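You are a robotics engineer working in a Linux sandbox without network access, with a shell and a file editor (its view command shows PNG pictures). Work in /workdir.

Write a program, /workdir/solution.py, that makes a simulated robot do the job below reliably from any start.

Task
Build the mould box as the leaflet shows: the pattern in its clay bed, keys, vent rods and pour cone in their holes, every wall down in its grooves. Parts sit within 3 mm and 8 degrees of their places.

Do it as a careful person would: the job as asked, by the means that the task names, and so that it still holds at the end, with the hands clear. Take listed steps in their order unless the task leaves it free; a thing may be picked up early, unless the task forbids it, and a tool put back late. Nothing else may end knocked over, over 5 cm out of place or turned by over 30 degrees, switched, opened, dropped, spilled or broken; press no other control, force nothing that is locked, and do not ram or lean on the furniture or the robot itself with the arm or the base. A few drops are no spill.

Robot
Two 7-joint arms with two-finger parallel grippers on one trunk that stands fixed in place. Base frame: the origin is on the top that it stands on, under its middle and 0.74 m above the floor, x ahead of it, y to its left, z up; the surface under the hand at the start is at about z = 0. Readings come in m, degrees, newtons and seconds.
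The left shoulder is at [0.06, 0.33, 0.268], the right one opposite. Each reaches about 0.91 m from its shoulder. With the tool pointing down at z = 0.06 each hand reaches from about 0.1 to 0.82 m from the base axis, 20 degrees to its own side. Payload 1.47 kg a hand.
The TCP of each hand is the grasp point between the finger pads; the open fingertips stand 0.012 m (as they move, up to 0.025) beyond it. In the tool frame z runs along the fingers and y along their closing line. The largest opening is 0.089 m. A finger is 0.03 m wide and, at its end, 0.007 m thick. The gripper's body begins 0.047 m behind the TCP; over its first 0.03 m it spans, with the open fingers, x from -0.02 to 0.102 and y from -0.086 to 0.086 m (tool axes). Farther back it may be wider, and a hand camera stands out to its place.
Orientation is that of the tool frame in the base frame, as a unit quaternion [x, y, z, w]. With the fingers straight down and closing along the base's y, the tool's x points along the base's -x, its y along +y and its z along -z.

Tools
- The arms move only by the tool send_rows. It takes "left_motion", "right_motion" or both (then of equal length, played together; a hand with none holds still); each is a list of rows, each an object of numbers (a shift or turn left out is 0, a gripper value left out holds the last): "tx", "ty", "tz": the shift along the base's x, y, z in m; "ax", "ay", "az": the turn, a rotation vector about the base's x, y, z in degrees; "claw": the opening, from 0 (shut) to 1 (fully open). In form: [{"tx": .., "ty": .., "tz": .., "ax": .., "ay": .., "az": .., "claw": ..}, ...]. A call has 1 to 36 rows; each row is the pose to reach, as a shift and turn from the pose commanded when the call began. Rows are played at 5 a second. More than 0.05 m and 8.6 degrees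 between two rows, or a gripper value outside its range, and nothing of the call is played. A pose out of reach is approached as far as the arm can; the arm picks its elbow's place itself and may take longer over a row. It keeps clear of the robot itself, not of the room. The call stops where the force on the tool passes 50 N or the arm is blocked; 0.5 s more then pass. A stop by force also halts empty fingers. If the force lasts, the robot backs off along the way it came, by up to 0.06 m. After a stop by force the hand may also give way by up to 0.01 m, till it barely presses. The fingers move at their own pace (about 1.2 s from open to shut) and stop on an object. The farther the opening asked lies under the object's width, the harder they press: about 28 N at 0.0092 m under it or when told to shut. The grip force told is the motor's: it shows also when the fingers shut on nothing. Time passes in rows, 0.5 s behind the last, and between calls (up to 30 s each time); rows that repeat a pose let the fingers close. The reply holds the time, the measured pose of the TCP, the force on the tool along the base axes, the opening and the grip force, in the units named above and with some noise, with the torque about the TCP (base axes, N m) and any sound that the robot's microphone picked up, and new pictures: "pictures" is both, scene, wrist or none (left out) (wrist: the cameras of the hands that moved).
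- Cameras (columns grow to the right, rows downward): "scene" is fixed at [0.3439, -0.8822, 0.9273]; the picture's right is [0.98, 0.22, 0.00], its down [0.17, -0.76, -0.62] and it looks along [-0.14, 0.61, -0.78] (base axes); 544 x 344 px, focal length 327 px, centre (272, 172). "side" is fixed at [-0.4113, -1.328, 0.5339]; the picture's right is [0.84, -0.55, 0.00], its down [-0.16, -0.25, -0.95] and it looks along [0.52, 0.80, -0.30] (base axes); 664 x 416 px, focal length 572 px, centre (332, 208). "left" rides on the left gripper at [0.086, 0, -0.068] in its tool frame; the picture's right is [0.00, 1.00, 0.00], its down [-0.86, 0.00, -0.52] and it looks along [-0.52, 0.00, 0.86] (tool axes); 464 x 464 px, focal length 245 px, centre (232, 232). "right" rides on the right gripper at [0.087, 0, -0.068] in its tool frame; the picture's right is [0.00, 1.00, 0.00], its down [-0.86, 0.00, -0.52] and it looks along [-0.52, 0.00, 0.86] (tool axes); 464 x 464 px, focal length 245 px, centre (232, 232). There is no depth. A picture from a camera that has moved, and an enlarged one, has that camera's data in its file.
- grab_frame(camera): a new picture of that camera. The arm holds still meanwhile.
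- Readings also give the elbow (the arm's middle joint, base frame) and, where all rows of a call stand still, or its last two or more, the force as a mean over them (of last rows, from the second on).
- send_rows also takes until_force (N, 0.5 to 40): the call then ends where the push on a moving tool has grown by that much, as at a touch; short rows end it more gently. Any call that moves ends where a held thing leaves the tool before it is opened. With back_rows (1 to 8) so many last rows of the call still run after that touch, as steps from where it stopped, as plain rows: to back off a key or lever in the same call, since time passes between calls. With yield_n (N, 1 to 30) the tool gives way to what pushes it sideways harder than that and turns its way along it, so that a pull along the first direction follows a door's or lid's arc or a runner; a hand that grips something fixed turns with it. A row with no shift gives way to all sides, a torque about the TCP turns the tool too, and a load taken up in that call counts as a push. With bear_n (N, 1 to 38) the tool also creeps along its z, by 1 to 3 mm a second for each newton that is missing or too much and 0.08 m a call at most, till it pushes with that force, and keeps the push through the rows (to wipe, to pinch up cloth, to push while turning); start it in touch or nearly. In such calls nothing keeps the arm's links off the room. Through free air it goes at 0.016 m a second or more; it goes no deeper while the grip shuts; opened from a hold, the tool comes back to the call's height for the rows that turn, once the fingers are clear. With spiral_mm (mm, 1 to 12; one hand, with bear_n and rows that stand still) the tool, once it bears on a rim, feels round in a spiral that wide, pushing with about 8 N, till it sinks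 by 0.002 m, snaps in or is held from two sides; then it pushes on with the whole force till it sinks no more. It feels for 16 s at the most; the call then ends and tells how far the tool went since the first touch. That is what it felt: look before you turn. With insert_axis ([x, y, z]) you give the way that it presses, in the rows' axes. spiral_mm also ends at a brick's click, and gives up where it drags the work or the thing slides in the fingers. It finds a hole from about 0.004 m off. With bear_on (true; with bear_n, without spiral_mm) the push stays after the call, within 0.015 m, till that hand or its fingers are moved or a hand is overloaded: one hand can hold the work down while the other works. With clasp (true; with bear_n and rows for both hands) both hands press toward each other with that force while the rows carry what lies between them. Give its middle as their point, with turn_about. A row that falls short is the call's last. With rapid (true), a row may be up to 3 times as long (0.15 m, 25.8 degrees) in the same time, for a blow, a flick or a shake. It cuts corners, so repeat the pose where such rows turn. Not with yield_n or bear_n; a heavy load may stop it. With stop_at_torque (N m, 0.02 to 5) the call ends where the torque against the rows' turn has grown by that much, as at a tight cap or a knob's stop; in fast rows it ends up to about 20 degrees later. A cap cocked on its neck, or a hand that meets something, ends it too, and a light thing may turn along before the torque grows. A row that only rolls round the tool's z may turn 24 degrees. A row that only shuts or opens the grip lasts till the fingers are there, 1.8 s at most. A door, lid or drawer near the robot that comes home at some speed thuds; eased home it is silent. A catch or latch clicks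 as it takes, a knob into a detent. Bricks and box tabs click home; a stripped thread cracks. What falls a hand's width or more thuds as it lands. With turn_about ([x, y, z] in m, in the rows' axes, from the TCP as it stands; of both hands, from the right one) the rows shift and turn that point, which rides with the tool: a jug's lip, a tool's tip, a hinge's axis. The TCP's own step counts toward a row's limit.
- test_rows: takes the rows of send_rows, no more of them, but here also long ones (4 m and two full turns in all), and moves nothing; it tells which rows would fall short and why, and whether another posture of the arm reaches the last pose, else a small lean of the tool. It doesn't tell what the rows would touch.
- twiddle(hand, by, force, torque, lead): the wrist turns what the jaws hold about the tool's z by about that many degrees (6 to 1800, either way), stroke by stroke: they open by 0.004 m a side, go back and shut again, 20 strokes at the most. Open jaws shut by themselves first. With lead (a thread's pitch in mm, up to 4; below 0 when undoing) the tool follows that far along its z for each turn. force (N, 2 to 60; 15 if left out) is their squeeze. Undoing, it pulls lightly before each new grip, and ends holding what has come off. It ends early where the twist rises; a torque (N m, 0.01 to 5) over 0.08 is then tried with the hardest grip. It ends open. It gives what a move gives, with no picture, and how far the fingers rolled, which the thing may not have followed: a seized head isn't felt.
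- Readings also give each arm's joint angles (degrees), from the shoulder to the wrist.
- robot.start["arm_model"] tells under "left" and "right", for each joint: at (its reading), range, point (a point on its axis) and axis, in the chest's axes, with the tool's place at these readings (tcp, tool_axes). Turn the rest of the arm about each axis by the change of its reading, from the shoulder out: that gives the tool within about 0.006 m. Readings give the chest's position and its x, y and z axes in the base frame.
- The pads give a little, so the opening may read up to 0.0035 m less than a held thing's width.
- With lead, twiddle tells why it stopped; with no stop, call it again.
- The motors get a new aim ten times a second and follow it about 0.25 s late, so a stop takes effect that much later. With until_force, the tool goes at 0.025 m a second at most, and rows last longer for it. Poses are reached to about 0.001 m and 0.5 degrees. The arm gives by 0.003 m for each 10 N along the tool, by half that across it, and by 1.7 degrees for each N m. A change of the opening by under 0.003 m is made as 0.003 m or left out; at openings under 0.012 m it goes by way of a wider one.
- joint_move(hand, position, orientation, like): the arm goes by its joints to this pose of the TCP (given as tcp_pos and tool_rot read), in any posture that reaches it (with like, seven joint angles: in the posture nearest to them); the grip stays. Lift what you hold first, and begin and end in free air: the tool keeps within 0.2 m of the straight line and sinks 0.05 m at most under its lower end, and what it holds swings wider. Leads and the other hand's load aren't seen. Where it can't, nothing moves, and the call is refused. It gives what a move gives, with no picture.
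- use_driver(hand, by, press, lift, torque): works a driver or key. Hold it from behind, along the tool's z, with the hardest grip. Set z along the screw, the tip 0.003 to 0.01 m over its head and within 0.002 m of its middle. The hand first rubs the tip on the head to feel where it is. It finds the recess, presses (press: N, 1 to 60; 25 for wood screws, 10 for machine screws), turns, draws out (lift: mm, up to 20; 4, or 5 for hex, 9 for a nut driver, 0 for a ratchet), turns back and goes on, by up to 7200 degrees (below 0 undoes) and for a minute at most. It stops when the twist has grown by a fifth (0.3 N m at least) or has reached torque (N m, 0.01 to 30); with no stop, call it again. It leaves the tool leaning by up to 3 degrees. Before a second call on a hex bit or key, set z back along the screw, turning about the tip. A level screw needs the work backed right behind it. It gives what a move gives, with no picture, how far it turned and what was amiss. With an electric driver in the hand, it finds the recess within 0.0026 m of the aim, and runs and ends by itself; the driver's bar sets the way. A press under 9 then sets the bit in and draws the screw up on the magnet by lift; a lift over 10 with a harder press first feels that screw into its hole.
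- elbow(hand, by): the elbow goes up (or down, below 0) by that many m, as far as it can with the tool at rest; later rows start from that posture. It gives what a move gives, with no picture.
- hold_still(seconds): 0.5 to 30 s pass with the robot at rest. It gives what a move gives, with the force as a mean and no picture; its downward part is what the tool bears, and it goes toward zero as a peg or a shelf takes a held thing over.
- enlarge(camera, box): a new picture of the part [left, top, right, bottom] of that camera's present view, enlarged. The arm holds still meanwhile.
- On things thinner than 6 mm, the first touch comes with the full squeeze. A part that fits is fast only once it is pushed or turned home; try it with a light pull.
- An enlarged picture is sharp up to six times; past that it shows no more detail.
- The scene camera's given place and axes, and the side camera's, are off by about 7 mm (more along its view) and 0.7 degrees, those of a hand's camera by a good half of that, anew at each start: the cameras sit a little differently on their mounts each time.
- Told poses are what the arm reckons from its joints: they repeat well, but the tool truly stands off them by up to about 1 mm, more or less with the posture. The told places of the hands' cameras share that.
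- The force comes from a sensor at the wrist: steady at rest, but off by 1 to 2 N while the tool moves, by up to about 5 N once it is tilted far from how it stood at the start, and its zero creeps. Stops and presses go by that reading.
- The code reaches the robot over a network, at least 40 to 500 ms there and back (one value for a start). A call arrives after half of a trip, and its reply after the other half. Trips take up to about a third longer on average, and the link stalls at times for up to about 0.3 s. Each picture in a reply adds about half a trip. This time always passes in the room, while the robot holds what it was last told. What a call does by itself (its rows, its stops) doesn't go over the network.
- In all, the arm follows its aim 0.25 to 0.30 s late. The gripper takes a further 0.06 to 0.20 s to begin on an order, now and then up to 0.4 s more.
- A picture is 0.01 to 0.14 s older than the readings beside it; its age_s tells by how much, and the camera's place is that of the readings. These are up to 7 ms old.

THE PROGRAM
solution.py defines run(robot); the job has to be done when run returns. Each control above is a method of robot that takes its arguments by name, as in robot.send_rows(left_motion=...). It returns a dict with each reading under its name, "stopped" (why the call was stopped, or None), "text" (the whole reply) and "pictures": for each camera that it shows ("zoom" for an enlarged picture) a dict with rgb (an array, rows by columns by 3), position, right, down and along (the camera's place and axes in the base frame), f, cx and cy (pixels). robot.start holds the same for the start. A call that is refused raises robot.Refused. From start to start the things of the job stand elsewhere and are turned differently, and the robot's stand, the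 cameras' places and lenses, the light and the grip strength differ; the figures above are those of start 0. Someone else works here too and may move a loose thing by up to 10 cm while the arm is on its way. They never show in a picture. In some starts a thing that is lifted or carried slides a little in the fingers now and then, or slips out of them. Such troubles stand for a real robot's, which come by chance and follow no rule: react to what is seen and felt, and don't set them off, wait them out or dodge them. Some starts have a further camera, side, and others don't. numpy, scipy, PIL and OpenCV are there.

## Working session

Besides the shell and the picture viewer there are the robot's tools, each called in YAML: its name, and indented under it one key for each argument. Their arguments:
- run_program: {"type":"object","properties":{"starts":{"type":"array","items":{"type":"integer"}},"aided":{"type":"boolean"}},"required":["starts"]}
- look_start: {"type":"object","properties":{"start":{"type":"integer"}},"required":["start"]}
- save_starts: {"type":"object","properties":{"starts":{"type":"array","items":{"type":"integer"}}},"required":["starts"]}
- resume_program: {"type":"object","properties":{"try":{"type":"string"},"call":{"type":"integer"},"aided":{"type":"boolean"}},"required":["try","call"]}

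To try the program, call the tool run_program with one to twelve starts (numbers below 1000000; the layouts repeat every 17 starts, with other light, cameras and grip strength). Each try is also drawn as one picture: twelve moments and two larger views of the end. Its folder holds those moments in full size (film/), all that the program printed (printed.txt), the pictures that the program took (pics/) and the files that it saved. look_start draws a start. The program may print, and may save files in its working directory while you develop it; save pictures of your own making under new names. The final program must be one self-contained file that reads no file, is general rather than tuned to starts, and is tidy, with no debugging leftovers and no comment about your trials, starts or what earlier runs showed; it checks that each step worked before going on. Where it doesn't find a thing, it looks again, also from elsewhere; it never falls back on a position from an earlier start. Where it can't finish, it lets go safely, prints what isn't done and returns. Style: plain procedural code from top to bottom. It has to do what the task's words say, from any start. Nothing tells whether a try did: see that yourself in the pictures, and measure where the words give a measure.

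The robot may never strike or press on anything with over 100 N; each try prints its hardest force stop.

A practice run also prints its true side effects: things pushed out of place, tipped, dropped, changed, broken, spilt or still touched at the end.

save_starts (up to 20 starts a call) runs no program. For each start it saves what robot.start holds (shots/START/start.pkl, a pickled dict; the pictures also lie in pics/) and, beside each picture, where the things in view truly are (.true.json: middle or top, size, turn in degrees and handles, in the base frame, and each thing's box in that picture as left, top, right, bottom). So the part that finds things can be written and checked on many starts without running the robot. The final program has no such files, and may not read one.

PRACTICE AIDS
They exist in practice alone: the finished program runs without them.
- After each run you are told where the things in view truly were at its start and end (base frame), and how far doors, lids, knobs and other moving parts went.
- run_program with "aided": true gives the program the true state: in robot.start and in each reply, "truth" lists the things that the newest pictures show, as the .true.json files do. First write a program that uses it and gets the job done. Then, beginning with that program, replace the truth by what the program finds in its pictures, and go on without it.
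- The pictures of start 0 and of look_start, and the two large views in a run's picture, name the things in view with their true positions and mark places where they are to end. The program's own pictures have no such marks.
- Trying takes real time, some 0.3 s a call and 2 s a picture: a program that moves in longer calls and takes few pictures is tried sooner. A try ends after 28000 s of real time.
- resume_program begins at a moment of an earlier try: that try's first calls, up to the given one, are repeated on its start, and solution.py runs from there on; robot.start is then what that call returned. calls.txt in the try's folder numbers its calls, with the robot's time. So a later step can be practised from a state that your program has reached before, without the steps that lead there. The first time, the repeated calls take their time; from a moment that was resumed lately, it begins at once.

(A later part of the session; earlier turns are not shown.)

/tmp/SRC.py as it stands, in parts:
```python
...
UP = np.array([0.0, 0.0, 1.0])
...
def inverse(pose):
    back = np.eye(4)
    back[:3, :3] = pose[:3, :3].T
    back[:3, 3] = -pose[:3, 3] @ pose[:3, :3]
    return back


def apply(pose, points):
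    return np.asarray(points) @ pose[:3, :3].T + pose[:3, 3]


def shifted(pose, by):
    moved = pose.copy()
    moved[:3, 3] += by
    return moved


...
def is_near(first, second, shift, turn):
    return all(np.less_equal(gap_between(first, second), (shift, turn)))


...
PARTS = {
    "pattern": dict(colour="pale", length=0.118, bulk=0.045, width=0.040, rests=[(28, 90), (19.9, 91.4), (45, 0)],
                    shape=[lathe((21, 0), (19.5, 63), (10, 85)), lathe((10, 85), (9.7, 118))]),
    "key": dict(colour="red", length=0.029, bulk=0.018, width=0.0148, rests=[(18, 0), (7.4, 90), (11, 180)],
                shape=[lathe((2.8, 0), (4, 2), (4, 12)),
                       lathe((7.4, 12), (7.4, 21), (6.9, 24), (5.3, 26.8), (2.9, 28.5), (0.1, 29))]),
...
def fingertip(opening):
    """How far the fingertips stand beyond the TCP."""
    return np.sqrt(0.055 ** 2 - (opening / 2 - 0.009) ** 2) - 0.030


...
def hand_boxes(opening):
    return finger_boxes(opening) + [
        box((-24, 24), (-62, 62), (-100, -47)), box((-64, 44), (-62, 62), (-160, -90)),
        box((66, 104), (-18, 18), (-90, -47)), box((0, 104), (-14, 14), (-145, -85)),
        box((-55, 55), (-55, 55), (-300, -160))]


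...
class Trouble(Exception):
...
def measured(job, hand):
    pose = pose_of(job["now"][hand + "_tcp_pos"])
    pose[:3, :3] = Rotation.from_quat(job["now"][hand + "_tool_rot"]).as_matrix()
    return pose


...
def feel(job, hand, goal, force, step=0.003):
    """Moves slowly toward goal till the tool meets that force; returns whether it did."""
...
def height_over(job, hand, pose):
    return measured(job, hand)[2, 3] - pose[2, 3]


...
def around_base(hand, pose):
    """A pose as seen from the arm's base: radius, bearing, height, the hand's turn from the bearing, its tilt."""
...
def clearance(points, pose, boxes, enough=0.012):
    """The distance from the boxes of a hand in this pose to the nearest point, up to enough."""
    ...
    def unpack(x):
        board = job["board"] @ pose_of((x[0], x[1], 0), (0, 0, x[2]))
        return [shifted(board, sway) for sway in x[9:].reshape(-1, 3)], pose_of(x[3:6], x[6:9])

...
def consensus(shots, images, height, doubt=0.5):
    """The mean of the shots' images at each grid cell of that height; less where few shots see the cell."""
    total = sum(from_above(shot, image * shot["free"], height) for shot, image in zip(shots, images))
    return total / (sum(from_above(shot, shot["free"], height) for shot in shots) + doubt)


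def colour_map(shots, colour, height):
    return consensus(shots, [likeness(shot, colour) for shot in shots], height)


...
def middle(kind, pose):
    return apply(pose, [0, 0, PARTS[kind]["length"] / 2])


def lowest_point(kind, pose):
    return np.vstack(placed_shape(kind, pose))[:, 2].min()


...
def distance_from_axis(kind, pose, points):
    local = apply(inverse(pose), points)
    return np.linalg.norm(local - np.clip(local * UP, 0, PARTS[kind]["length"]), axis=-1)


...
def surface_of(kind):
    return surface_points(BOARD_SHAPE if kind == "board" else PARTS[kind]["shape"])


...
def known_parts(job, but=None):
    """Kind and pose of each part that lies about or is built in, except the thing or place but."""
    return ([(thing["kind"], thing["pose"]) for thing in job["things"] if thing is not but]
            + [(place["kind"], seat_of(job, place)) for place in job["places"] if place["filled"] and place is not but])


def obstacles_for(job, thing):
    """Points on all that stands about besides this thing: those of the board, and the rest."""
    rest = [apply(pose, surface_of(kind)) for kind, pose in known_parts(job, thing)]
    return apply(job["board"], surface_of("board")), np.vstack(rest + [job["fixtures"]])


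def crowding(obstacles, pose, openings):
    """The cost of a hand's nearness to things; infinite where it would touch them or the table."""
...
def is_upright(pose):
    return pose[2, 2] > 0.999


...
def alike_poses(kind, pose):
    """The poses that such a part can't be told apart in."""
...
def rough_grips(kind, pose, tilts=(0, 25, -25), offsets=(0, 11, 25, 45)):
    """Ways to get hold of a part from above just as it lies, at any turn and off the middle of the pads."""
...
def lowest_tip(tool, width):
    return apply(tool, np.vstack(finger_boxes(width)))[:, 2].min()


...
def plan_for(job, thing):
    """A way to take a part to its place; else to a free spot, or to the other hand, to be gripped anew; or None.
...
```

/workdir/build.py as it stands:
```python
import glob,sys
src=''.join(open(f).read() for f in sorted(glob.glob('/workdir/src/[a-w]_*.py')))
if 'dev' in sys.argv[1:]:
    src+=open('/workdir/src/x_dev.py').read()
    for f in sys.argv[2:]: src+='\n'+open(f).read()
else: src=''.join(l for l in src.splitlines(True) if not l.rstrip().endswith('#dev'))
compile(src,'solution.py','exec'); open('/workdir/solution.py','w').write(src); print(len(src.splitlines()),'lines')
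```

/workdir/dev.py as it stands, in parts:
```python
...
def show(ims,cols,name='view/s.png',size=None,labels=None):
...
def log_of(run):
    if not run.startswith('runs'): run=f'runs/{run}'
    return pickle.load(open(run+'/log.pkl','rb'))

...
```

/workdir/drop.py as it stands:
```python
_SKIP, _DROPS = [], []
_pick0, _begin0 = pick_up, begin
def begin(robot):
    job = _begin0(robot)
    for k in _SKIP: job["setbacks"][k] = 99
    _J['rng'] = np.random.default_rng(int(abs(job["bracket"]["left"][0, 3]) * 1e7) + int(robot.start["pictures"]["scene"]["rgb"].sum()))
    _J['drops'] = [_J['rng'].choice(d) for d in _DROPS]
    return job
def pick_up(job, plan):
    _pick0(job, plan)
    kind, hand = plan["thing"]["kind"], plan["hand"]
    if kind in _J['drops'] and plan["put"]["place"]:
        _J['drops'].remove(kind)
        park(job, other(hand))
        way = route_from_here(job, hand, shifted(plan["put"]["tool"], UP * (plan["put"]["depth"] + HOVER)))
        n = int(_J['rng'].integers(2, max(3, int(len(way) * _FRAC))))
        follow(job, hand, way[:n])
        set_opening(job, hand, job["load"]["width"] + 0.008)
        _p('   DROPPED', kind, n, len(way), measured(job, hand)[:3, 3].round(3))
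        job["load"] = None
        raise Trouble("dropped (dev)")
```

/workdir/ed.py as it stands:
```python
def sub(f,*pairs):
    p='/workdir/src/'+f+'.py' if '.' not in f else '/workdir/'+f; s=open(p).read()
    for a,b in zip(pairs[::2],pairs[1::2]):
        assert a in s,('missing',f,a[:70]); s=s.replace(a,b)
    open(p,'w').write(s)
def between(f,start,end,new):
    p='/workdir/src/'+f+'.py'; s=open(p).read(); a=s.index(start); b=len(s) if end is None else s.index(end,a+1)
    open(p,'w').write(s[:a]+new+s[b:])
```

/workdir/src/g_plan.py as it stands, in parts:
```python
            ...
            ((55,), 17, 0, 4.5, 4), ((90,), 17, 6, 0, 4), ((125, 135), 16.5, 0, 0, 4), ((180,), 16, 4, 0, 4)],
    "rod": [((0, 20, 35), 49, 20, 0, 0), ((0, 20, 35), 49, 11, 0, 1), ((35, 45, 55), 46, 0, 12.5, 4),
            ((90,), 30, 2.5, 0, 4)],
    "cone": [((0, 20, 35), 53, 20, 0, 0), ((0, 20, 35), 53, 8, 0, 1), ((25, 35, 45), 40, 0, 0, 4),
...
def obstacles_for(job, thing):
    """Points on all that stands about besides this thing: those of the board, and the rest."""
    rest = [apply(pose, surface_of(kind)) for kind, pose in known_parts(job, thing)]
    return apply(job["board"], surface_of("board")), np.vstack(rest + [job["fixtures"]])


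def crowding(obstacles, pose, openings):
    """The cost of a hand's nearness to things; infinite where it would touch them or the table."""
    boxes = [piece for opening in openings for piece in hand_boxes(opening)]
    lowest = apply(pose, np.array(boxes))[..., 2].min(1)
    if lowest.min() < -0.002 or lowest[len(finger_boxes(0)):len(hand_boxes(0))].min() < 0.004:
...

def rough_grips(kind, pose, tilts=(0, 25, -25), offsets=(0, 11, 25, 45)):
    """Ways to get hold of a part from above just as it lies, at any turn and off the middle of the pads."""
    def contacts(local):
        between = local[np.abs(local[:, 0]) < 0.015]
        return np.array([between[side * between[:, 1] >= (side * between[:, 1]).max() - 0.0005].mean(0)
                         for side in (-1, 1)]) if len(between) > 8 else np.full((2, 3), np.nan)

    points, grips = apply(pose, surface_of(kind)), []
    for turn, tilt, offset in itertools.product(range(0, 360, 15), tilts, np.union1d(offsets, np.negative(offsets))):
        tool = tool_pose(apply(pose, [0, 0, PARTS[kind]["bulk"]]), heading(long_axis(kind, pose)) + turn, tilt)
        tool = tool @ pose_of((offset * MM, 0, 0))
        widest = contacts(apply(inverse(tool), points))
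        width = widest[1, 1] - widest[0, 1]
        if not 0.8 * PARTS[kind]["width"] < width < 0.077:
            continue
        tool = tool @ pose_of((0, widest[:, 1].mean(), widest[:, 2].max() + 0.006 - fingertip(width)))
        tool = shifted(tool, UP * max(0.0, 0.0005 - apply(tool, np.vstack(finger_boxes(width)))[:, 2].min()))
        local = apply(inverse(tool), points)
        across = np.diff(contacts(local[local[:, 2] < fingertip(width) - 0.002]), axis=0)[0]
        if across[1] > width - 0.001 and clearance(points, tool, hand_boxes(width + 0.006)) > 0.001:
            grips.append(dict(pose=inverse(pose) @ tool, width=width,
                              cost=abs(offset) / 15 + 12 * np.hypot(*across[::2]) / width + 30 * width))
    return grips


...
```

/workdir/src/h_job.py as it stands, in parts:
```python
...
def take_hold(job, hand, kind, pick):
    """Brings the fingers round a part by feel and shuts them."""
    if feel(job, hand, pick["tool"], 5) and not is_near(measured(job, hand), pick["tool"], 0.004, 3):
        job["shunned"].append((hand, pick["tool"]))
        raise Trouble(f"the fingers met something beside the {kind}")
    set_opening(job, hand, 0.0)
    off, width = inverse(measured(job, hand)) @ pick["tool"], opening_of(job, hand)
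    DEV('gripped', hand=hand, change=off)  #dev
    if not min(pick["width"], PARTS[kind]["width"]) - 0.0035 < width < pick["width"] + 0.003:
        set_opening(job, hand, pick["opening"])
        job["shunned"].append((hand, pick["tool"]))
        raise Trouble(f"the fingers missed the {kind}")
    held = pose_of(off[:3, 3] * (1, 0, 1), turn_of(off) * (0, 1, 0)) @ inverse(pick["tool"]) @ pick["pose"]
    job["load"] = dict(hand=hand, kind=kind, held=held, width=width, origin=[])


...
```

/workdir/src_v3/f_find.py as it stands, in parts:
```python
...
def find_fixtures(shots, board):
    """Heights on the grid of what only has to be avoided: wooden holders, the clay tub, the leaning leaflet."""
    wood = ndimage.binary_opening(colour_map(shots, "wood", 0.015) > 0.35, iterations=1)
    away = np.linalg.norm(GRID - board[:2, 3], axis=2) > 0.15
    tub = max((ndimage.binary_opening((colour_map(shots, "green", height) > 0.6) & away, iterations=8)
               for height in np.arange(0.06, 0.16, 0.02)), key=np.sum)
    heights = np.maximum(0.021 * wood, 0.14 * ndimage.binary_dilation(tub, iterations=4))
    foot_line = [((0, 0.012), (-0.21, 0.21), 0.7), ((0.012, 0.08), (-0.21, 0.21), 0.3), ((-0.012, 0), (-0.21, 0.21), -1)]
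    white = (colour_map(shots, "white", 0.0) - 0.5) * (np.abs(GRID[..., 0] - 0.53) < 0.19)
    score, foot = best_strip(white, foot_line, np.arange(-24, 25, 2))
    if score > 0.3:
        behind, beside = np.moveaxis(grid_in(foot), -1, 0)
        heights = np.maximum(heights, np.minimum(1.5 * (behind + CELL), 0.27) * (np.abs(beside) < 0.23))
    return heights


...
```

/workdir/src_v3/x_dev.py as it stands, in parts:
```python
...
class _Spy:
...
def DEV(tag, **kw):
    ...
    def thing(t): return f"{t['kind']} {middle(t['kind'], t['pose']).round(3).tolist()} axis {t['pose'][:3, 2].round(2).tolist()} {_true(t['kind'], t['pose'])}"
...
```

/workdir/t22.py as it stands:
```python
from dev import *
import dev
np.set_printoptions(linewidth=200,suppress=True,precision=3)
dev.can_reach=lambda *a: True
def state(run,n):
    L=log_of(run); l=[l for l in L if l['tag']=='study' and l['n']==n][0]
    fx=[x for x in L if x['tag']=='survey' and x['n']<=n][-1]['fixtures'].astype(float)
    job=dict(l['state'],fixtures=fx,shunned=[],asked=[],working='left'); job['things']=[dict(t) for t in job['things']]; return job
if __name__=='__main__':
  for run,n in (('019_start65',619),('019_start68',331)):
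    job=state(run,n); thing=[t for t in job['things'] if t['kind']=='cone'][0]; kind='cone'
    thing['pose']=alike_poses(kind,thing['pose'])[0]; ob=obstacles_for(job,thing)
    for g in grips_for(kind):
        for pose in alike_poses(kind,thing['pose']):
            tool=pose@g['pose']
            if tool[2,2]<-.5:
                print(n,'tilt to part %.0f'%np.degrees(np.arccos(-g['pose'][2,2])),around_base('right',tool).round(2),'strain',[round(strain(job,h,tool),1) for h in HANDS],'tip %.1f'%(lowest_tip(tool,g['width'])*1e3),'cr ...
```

View /workdir/view/s.png

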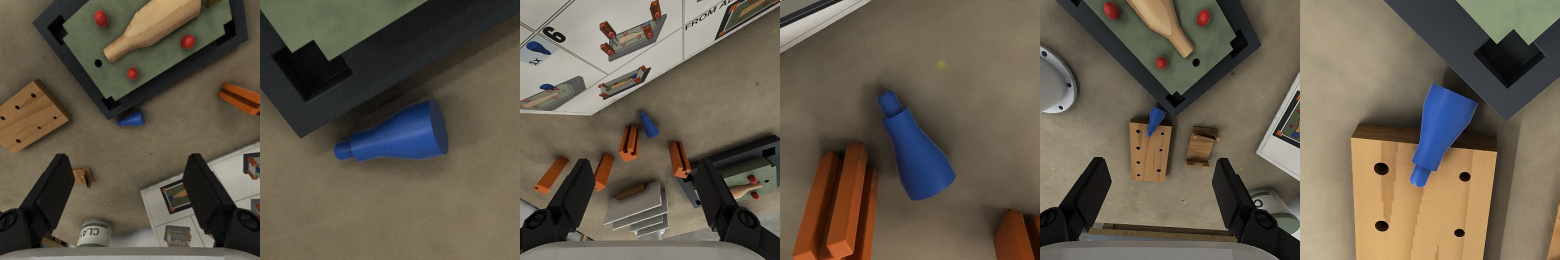

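```bash
cd /workdir && cat > p9.py <<'EOF'
from ed import *
sub('f_find','np.maximum(0.021 * wood,','np.maximum(0.019 * wood,')
sub('g_plan','''((35, 45, 55), 46, 0, 12.5, 4),
            ((90,), 30, 2.5, 0, 4)]''','''((35, 45, 55), 46, 0, 13.3, 4),
            ((90,), 30, 2, 0, 4)]''',
'tilts=(0, 25, -25), offsets=(0, 11, 25, 45)):','tilts=(0, 25, -25), offsets=(0, 11, 20, 30, 45)):',
'''    for turn, tilt, offset in itertools.product(range(0, 360, 15), tilts, np.union1d(offsets, np.negative(offsets))):''',
'''    offsets = np.union1d(offsets, np.negative(offsets))
    for turn, tilt, offset, depth in itertools.product(range(0, 360, 15), tilts, offsets, (0.006, 0.003)):''',
'if not 0.8 * PARTS[kind]["width"] < width < 0.077:','if not 0.5 * PARTS[kind]["width"] < width < 0.077:',
'widest[:, 2].max() + 0.006 - fingertip(width)','widest[:, 2].max() + depth - fingertip(width)',
'''            grips.append(dict(pose=inverse(pose) @ tool, width=width,
                              cost=abs(offset) / 15 + 12 * np.hypot(*across[::2]) / width + 30 * width))''',
'''            cost = abs(offset) / 15 + 12 * np.hypot(*across[::2]) / width + 100 * width - 400 * depth
            grips.append(dict(pose=inverse(pose) @ tool, width=width, cost=cost))''')
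sub('h_job','''    """Brings the fingers round a part by feel and shuts them."""
    if feel(job, hand, pick["tool"], 5) and not is_near(measured(job, hand), pick["tool"], 0.004, 3):''',
'''    """Brings the fingers round a part by feel and shuts them. For a thin one they go down to what it lies on."""
    thin = pick["width"] < 0.01 and lowest_tip(pick["tool"], pick["width"]) < lowest_point(kind, pick["pose"]) + 0.003
    met = feel(job, hand, shifted(pick["tool"], -0.005 * UP), 3, 0.001) if thin else feel(job, hand, pick["tool"], 5)
    DEV('reached', thin=thin, met=met, height=height_over(job, hand, pick["tool"]))  #dev
    if met and height_over(job, hand, pick["tool"]) > 0.004:''')
EOF
python3 p9.py && cat > t23.py <<'EOF'
from t22 import *
for run,n,kind in (('019_start65',619,'cone'),('019_start65',705,'cone'),('019_start68',331,'cone'),('019_start61',465,'rod'),('019_start63',456,'rod'),('019_start63',569,'rod'),('019_start65',412,'rod')):
    job=state(run,n); thing=[t for t in job['things'] if t['kind']==kind and not is_upright(t['pose'])][0]
    job['fixtures'][np.abs(job['fixtures'][:,2]-.021)<.0005,2]=.019
    for i in range(3):
        t=time.time(); p=plan_for(job,thing)
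        if not p: print(n,'none'); break
        print(n,kind,p['hand'],round(p['cost'],1),around_base(p['hand'],p['pick']['tool']).round(2),around_base(p['hand'],p['put']['tool']).round(2),'w %.0f'%(p['pick']['width']*1e3),'tcp in part',(inverse(p['pick']['pose'])@p['pick']['tool'])[:3,3]*1e3//1,'seat' if p['put']['place'] else p['put']['pose'][2,2].round(2),round(time.time()-t,1))
        if p['put']['place']: break
        thing['pose']=p['put']['pose']
EOF
python3 t23.py
```

```text
619 cone right 4.3 [ 0.35 35.35  0.03 42.3  -0.  ] [ 0.48 36.05  0.03 -6.05 -0.  ] w 17 tcp in part [-22.  -1.  23.] 0.17 2.1
619 cone left 12.7 [   0.55  -40.28    0.03 -109.72   35.2 ] [  0.46 -65.77   0.1   63.86 -45.  ] w 28 tcp in part [17.  0. 57.] seat 0.1
705 cone left 5.6 [  0.47 -30.39   0.03  58.83   0.  ] [  0.51 -42.26   0.03  12.26  -0.  ] w 31 tcp in part [-16.   4.  63.] 0.17 2.8
705 cone left 16.9 [  0.53 -42.16   0.03 -17.84   0.2 ] [  0.56 -45.71   0.03   0.     0.2 ] w 28 tcp in part [15.  0. 50.] 0.17 0.7
705 cone right 10.5 [  0.47  33.71   0.03 100.58 -35.2 ] [ 0.29 50.99  0.1  67.08 45.  ] w 28 tcp in part [-18.   0.  57.] seat 0.1
331 cone right 4.3 [  0.22 -18.84   0.05 -90.33  -0.  ] [ 0.48 38.49  0.05 -8.49 -0.  ] w 16 tcp in part [-14.  -1.   1.] -0.4 1.9
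331 cone right 19.5 [ 0.44 39.38  0.03 -9.38 33.6 ] [ 0.45 38.85  0.03  0.    0.2 ] w 28 tcp in part [15.  0. 50.] 0.17 0.8
331 cone right 6.8 [ 0.44 38.85  0.03  0.   45.2 ] [  0.29  13.74   0.11   5.69 -35.  ] w 28 tcp in part [ 9.  0. 66.] seat 0.1
465 none
456 rod right 22.7 [  0.25  18.7    0.03 -53.97  -0.  ] [ 0.38 19.86  0.03  0.   -0.  ] w 6 tcp in part [-23.   0.  30.] 0.0 0.7
456 rod right 12.2 [ 0.36 19.86  0.03  0.   35.  ] [  0.33  62.64   0.09 -58.32 -55.  ] w 6 tcp in part [27.  0. 49.] seat 0.1
569 rod right 5.6 [ 0.4  20.05  0.03  1.07 -0.  ] [  0.4   48.79   0.03 101.21  -0.  ] w 6 tcp in part [-23.   0.  50.] 0.0 1.7
569 rod right 12.5 [  0.4   48.69   0.03 -78.69  35.  ] [  0.33  62.44   0.09 -58.12 -55.  ] w 6 tcp in part [27.  0. 49.] seat 0.2
412 rod left 12.8 [  0.52 -54.7    0.03 -23.59  35.  ] [  0.34 -49.79   0.09  77.86 -55.  ] w 6 tcp in part [27.  0. 49.] seat 0.2
```

```bash
cd /workdir && cat > t24.py <<'EOF'
from t22 import *
job=state('019_start61',465); kind='rod'; thing=[t for t in job['things'] if t['kind']==kind and not is_upright(t['pose'])][0]
job['fixtures'][np.abs(job['fixtures'][:,2]-.021)<.0005,2]=.019
thing['pose']=alike_poses(kind,thing['pose'])[0]; c=middle(kind,thing['pose']); ob=obstacles_for(job,thing)
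print(c,[ (k,middle(k,p)) for k,p in known_parts(job,thing) if np.linalg.norm(middle(k,p)-c)<.1])
f=job['fixtures']; d=distance_from_axis(kind,thing['pose'],f); print('nearest fixture',d.min(),f[d.argmin()],apply(inverse(job['board']),c))
G=rough_grips(kind,thing['pose']); print(len(G))
r=sorted((crowding(ob,thing['pose']@g['pose'],[g['width']+.006]),g['width'],g['cost']) for g in G); print(np.array(r[:8]))
L=log_of('019_start61'); l=[l for l in L if l['tag']=='study' and l['n']==465][0]
show([unpack(s)['rgb']*1.2 for s in l['shots'][:4]],4,size=300)
EOF
python3 t24.py
```

```text
[ 0.397 -0.366  0.003] []
nearest fixture 0.0032555403491561718 [ 0.387 -0.366  0.006] [-0.149 -0.033  0.003]
176
[[   inf  0.006 -0.507]
 [   inf  0.006  0.16 ]
 [   inf  0.006  0.693]
 [   inf  0.006  1.36 ]
 [   inf  0.006 -0.507]
 [   inf  0.006  0.16 ]
 [   inf  0.006  0.693]
 [   inf  0.006  1.36 ]]
```

View /workdir/view/s.png

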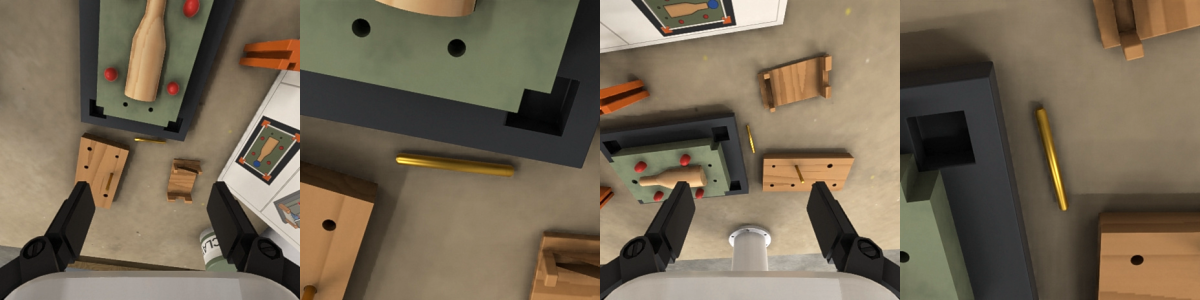

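```bash
cd /workdir && cat > t25.py <<'EOF'
from dev import *
ims=[]
for run,n in (('019_start61',460),('019_start63',450),('019_start65',410),('019_start68',330),('019_start53',300),('019_start64',400)):
    L=log_of(run); l=[l for l in L if l['tag']=='stations' and l['n']<=n][-1]
    shots=[unpack(s) for s in l['shots']]
    w=colour_map(shots,'wood',.015); 
    rgb=np.dstack([consensus(shots,[s['rgb'][...,c] for s in shots],.015) for c in range(3)])*1.4
    m1=ndimage.binary_opening(w>.35,iterations=1); m2=ndimage.binary_opening(w>.35,iterations=2)
    e=lambda m:m&~ndimage.binary_erosion(m)
    rgb[e(m1)]=(255,0,0); rgb[e(m2)]=(0,255,255)
    ims.append(np.vstack([rgb[30:230,20:480],np.dstack([w[30:230,20:480]*255]*3)]))
show(ims,3,size=520)
EOF
python3 t25.py
```

```text
(no output)
```

View /workdir/view/s.png

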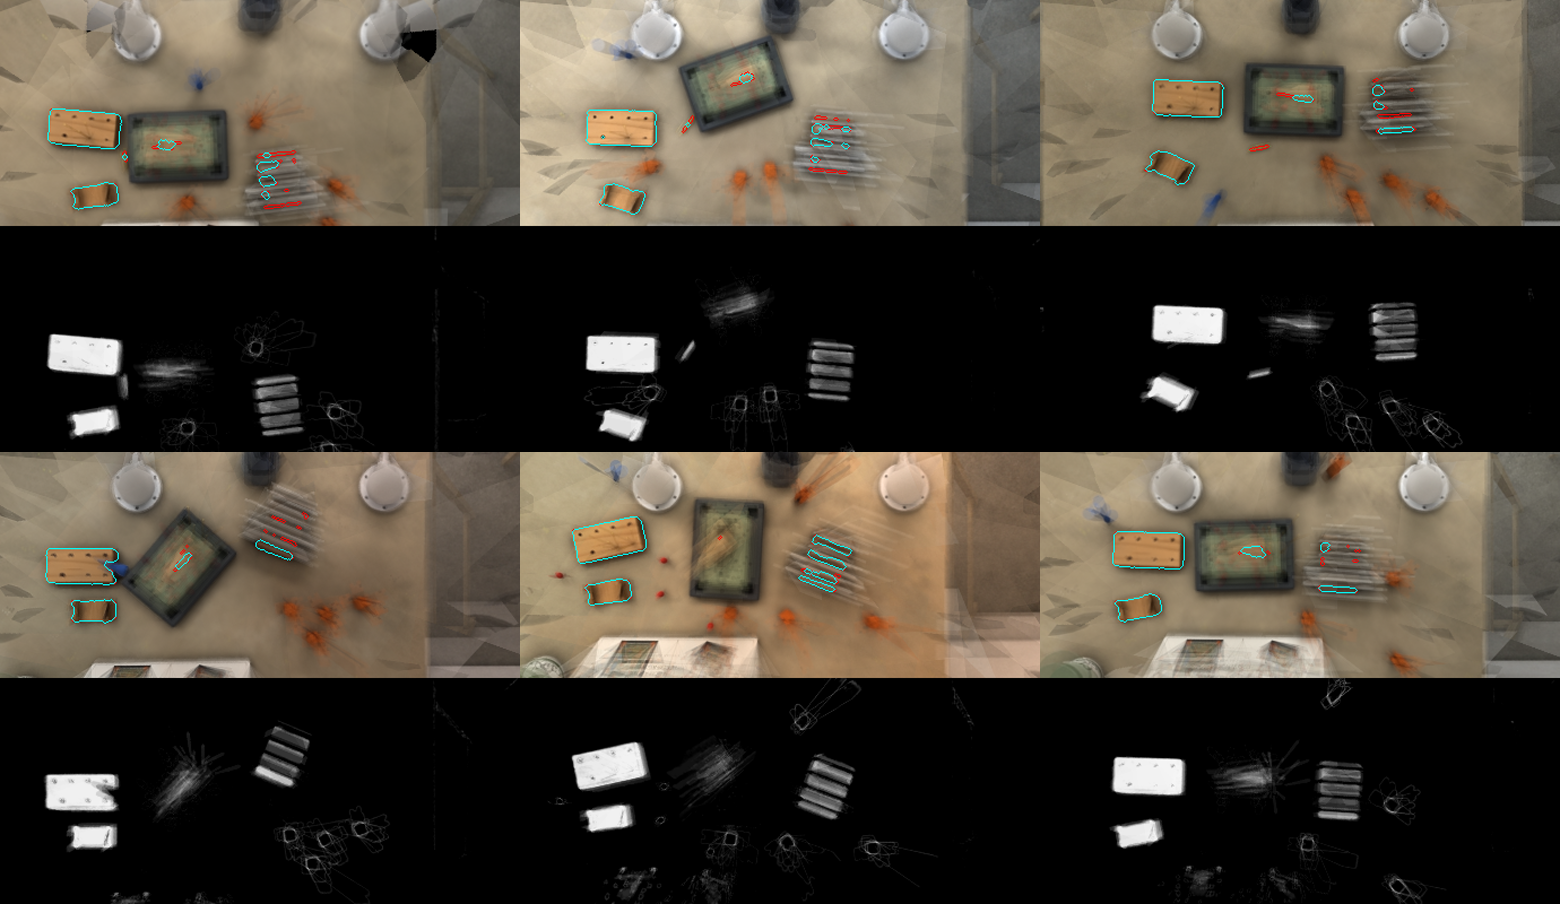

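```bash
cd /workdir && cat > p10.py <<'EOF'
from ed import *
sub('g_plan','''    """Points on all that stands about besides this thing: those of the board, and the rest."""
    rest = [apply(pose, surface_of(kind)) for kind, pose in known_parts(job, thing)]
    return apply(job["board"], surface_of("board")), np.vstack(rest + [job["fixtures"]])''',
'''    """Points on all that stands about besides this thing: those of the board, and the rest.

    What looks like a wooden holder right where the thing lies on the table is the thing itself.
    """
    rest, fixtures = [apply(pose, surface_of(kind)) for kind, pose in known_parts(job, thing)], job["fixtures"]
    if thing and lowest_point(thing["kind"], thing["pose"]) < 0.003:
        apart = KDTree(apply(thing["pose"], surface_of(thing["kind"]))[:, :2]).query(fixtures[:, :2])[0]
        fixtures = fixtures[(apart > 0.008) | (fixtures[:, 2] > 0.02)]
    return apply(job["board"], surface_of("board")), np.vstack(rest + [fixtures])''')
EOF
python3 p10.py && python3 t23.py | tail -8 && cat > cfg.py <<'EOF'
_SKIP = ['pattern', 'key', 'post', 'short wall', 'long wall']
_DROPS = [['rod'], ['rod'], ['cone'], ['cone']]
_ABORT, _CALLS, _FRAC = 7, 1000, 0.6
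EOF
python3 build.py dev drop.py cfg.py
```

```text
331 cone right 4.3 [  0.22 -18.84   0.05 -90.33  -0.  ] [ 0.48 38.49  0.05 -8.49 -0.  ] w 16 tcp in part [-14.  -1.   1.] -0.4 1.9
331 cone right 19.5 [ 0.44 39.38  0.03 -9.38 33.6 ] [ 0.45 38.85  0.03  0.    0.2 ] w 28 tcp in part [15.  0. 50.] 0.17 0.9
331 cone right 6.8 [ 0.44 38.85  0.03  0.   45.2 ] [  0.29  13.74   0.11   5.69 -35.  ] w 28 tcp in part [ 9.  0. 66.] seat 0.1
465 none
456 rod right 19.3 [  0.25  18.7    0.03 -53.97  -0.  ] [ 0.38 19.86  0.03 -0.    0.  ] w 6 tcp in part [22. -1. 29.] 0.0 0.6
456 rod right 12.2 [ 0.36 19.86  0.03 -0.   35.  ] [  0.33  62.64   0.09 -58.32 -55.  ] w 6 tcp in part [27.  0. 49.] seat 0.1
569 rod right 12.2 [ 0.36 19.93  0.03  1.19 35.  ] [  0.33  62.44   0.09 -58.12 -55.  ] w 6 tcp in part [27.  0. 49.] seat 0.2
412 rod left 11.3 [  0.52 -54.7    0.03 -23.59  35.  ] [  0.34 -49.79   0.09  77.86 -55.  ] w 6 tcp in part [27.  0. 49.] seat 0.2
2021 lines
```

```bash
cd /workdir && cat >> t24.py <<'EOF'
r=[]
for g in G:
    tool=thing['pose']@g['pose']; b=hand_boxes(g['width']+.006)
    r.append((round(g['width']*1e3),round(around_base('right',tool)[4]),[round(clearance(p,tool,b)*1e3,1) for p in ob],[round(clearance(ob[0],tool,[x])*1e3) for x in b[:6]],round(apply(tool,np.array(b))[...,2].min()*1e3,1),round(g['pose'][2,3]*1e3)))
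for x in sorted(r,key=lambda x:-min(x[2]))[:8]: print(x)
EOF
python3 t24.py | tail -8
```

```text
(6, 0, [np.float64(0.0), np.float64(10.2)], [4, 4, 0, 12, 12, 12], np.float64(0.2), 0)
(6, 0, [np.float64(0.0), np.float64(10.2)], [4, 4, 0, 12, 12, 12], np.float64(0.2), 0)
(6, 0, [np.float64(0.0), np.float64(0.2)], [4, 5, 0, 12, 12, 12], np.float64(0.2), 10)
(6, 0, [np.float64(0.0), np.float64(0.2)], [4, 5, 0, 12, 12, 12], np.float64(0.2), 10)
(6, 0, [np.float64(2.6), np.float64(0.0)], [6, 8, 3, 12, 12, 12], np.float64(0.2), 50)
(6, 0, [np.float64(2.6), np.float64(0.0)], [6, 8, 3, 12, 12, 12], np.float64(0.2), 50)
(6, 0, [np.float64(3.4), np.float64(0.0)], [7, 9, 3, 12, 12, 12], np.float64(0.2), 60)
(6, 0, [np.float64(3.4), np.float64(0.0)], [7, 9, 3, 12, 12, 12], np.float64(0.2), 60)
```

```bash
cd /workdir && cat >> t24.py <<'EOF'
print(sorted(collections.Counter((x[0],x[1]) for x in r).items()))
for x in [x for x in r if 8<x[0]<16 and x[1]==0]: print(x)
p=[l for l in L if l['tag']=='plan' and l['n']==472][0]['pick']; print(inverse(p['pose'])@p['tool'],p['width'],p['opening'],p['cost'],middle(kind,p['pose']),p['pose'][:3,2],thing['pose'][:3,2])
EOF
python3 t24.py | tail -22 | sed 's/np.float64//g' | cut -c1-400
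```

```text
(10, 0, [(0.0), (0.0)], [1, 12, 12, 1, 0, 12], (0.4), 30)
(10, 0, [(0.0), (0.0)], [1, 12, 12, 1, 0, 12], (0.4), 30)
(9, 0, [(0.0), (1.1)], [1, 12, 12, 0, 0, 12], (0.3), 9)
(9, 0, [(0.0), (1.1)], [1, 12, 12, 0, 0, 12], (0.3), 9)
(14, 0, [(0.2), (0.0)], [5, 12, 12, 2, 0, 12], (0.5), 52)
(14, 0, [(0.2), (0.0)], [5, 12, 12, 2, 0, 12], (0.5), 52)
(14, 0, [(0.0), (0.3)], [0, 12, 12, 0, 0, 12], (0.5), 8)
(14, 0, [(0.0), (0.3)], [0, 12, 12, 0, 0, 12], (0.5), 8)
(14, 0, [(0.0), (10.0)], [11, 0, 0, 12, 12, 12], (0.5), 8)
(14, 0, [(0.0), (10.0)], [11, 0, 0, 12, 12, 12], (0.5), 8)
(14, 0, [(0.0), (0.0)], [0, 0, 0, 12, 12, 12], (0.5), 52)
(14, 0, [(0.0), (0.0)], [0, 0, 0, 12, 12, 12], (0.5), 52)
(9, 0, [(0.0), (3.4)], [0, 2, 0, 12, 12, 12], (0.3), 9)
(9, 0, [(0.0), (3.4)], [0, 2, 0, 12, 12, 12], (0.3), 9)
(10, 0, [(0.0), (0.0)], [1, 3, 0, 12, 12, 12], (0.4), 30)
(10, 0, [(0.0), (0.0)], [1, 3, 0, 12, 12, 12], (0.4), 30)
(9, 0, [(0.4), (0.0)], [4, 6, 0, 12, 12, 12], (0.3), 51)
(9, 0, [(0.4), (0.0)], [4, 6, 0, 12, 12, 12], (0.3), 51)
[[-0.    -0.     1.    -0.022]
 [-0.5    0.866  0.     0.003]
 [-0.866 -0.5   -0.     0.057]
 [ 0.     0.     0.     1.   ]] 0.011081982980843064 0.023081982980843064 3.656117256604545 [ 0.397 -0.366  0.003] [-0.993 -0.122  0.   ] [-0.993 -0.122  0.   ]
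```

```bash
cd /workdir && sed -i 's/offsets=(0, 11, 20, 30, 45)/offsets=(0, 11, 18, 25, 35, 45)/' src/g_plan.py && python3 t23.py | grep "^465"; python3 build.py dev drop.py cfg.py
```

```text
465 rod right 8.3 [  0.38  -5.61   0.03 -17.38  -0.  ] [  0.64  61.55   0.03 -31.55  -0.  ] w 5 tcp in part [-23.  -6.  67.] 0.0 2.4
465 rod right 11.8 [ 0.58 62.24  0.03 -2.24 45.  ] [  0.35   6.29   0.09  -4.23 -45.  ] w 6 tcp in part [26.  0. 54.] seat 0.1
2021 lines
```

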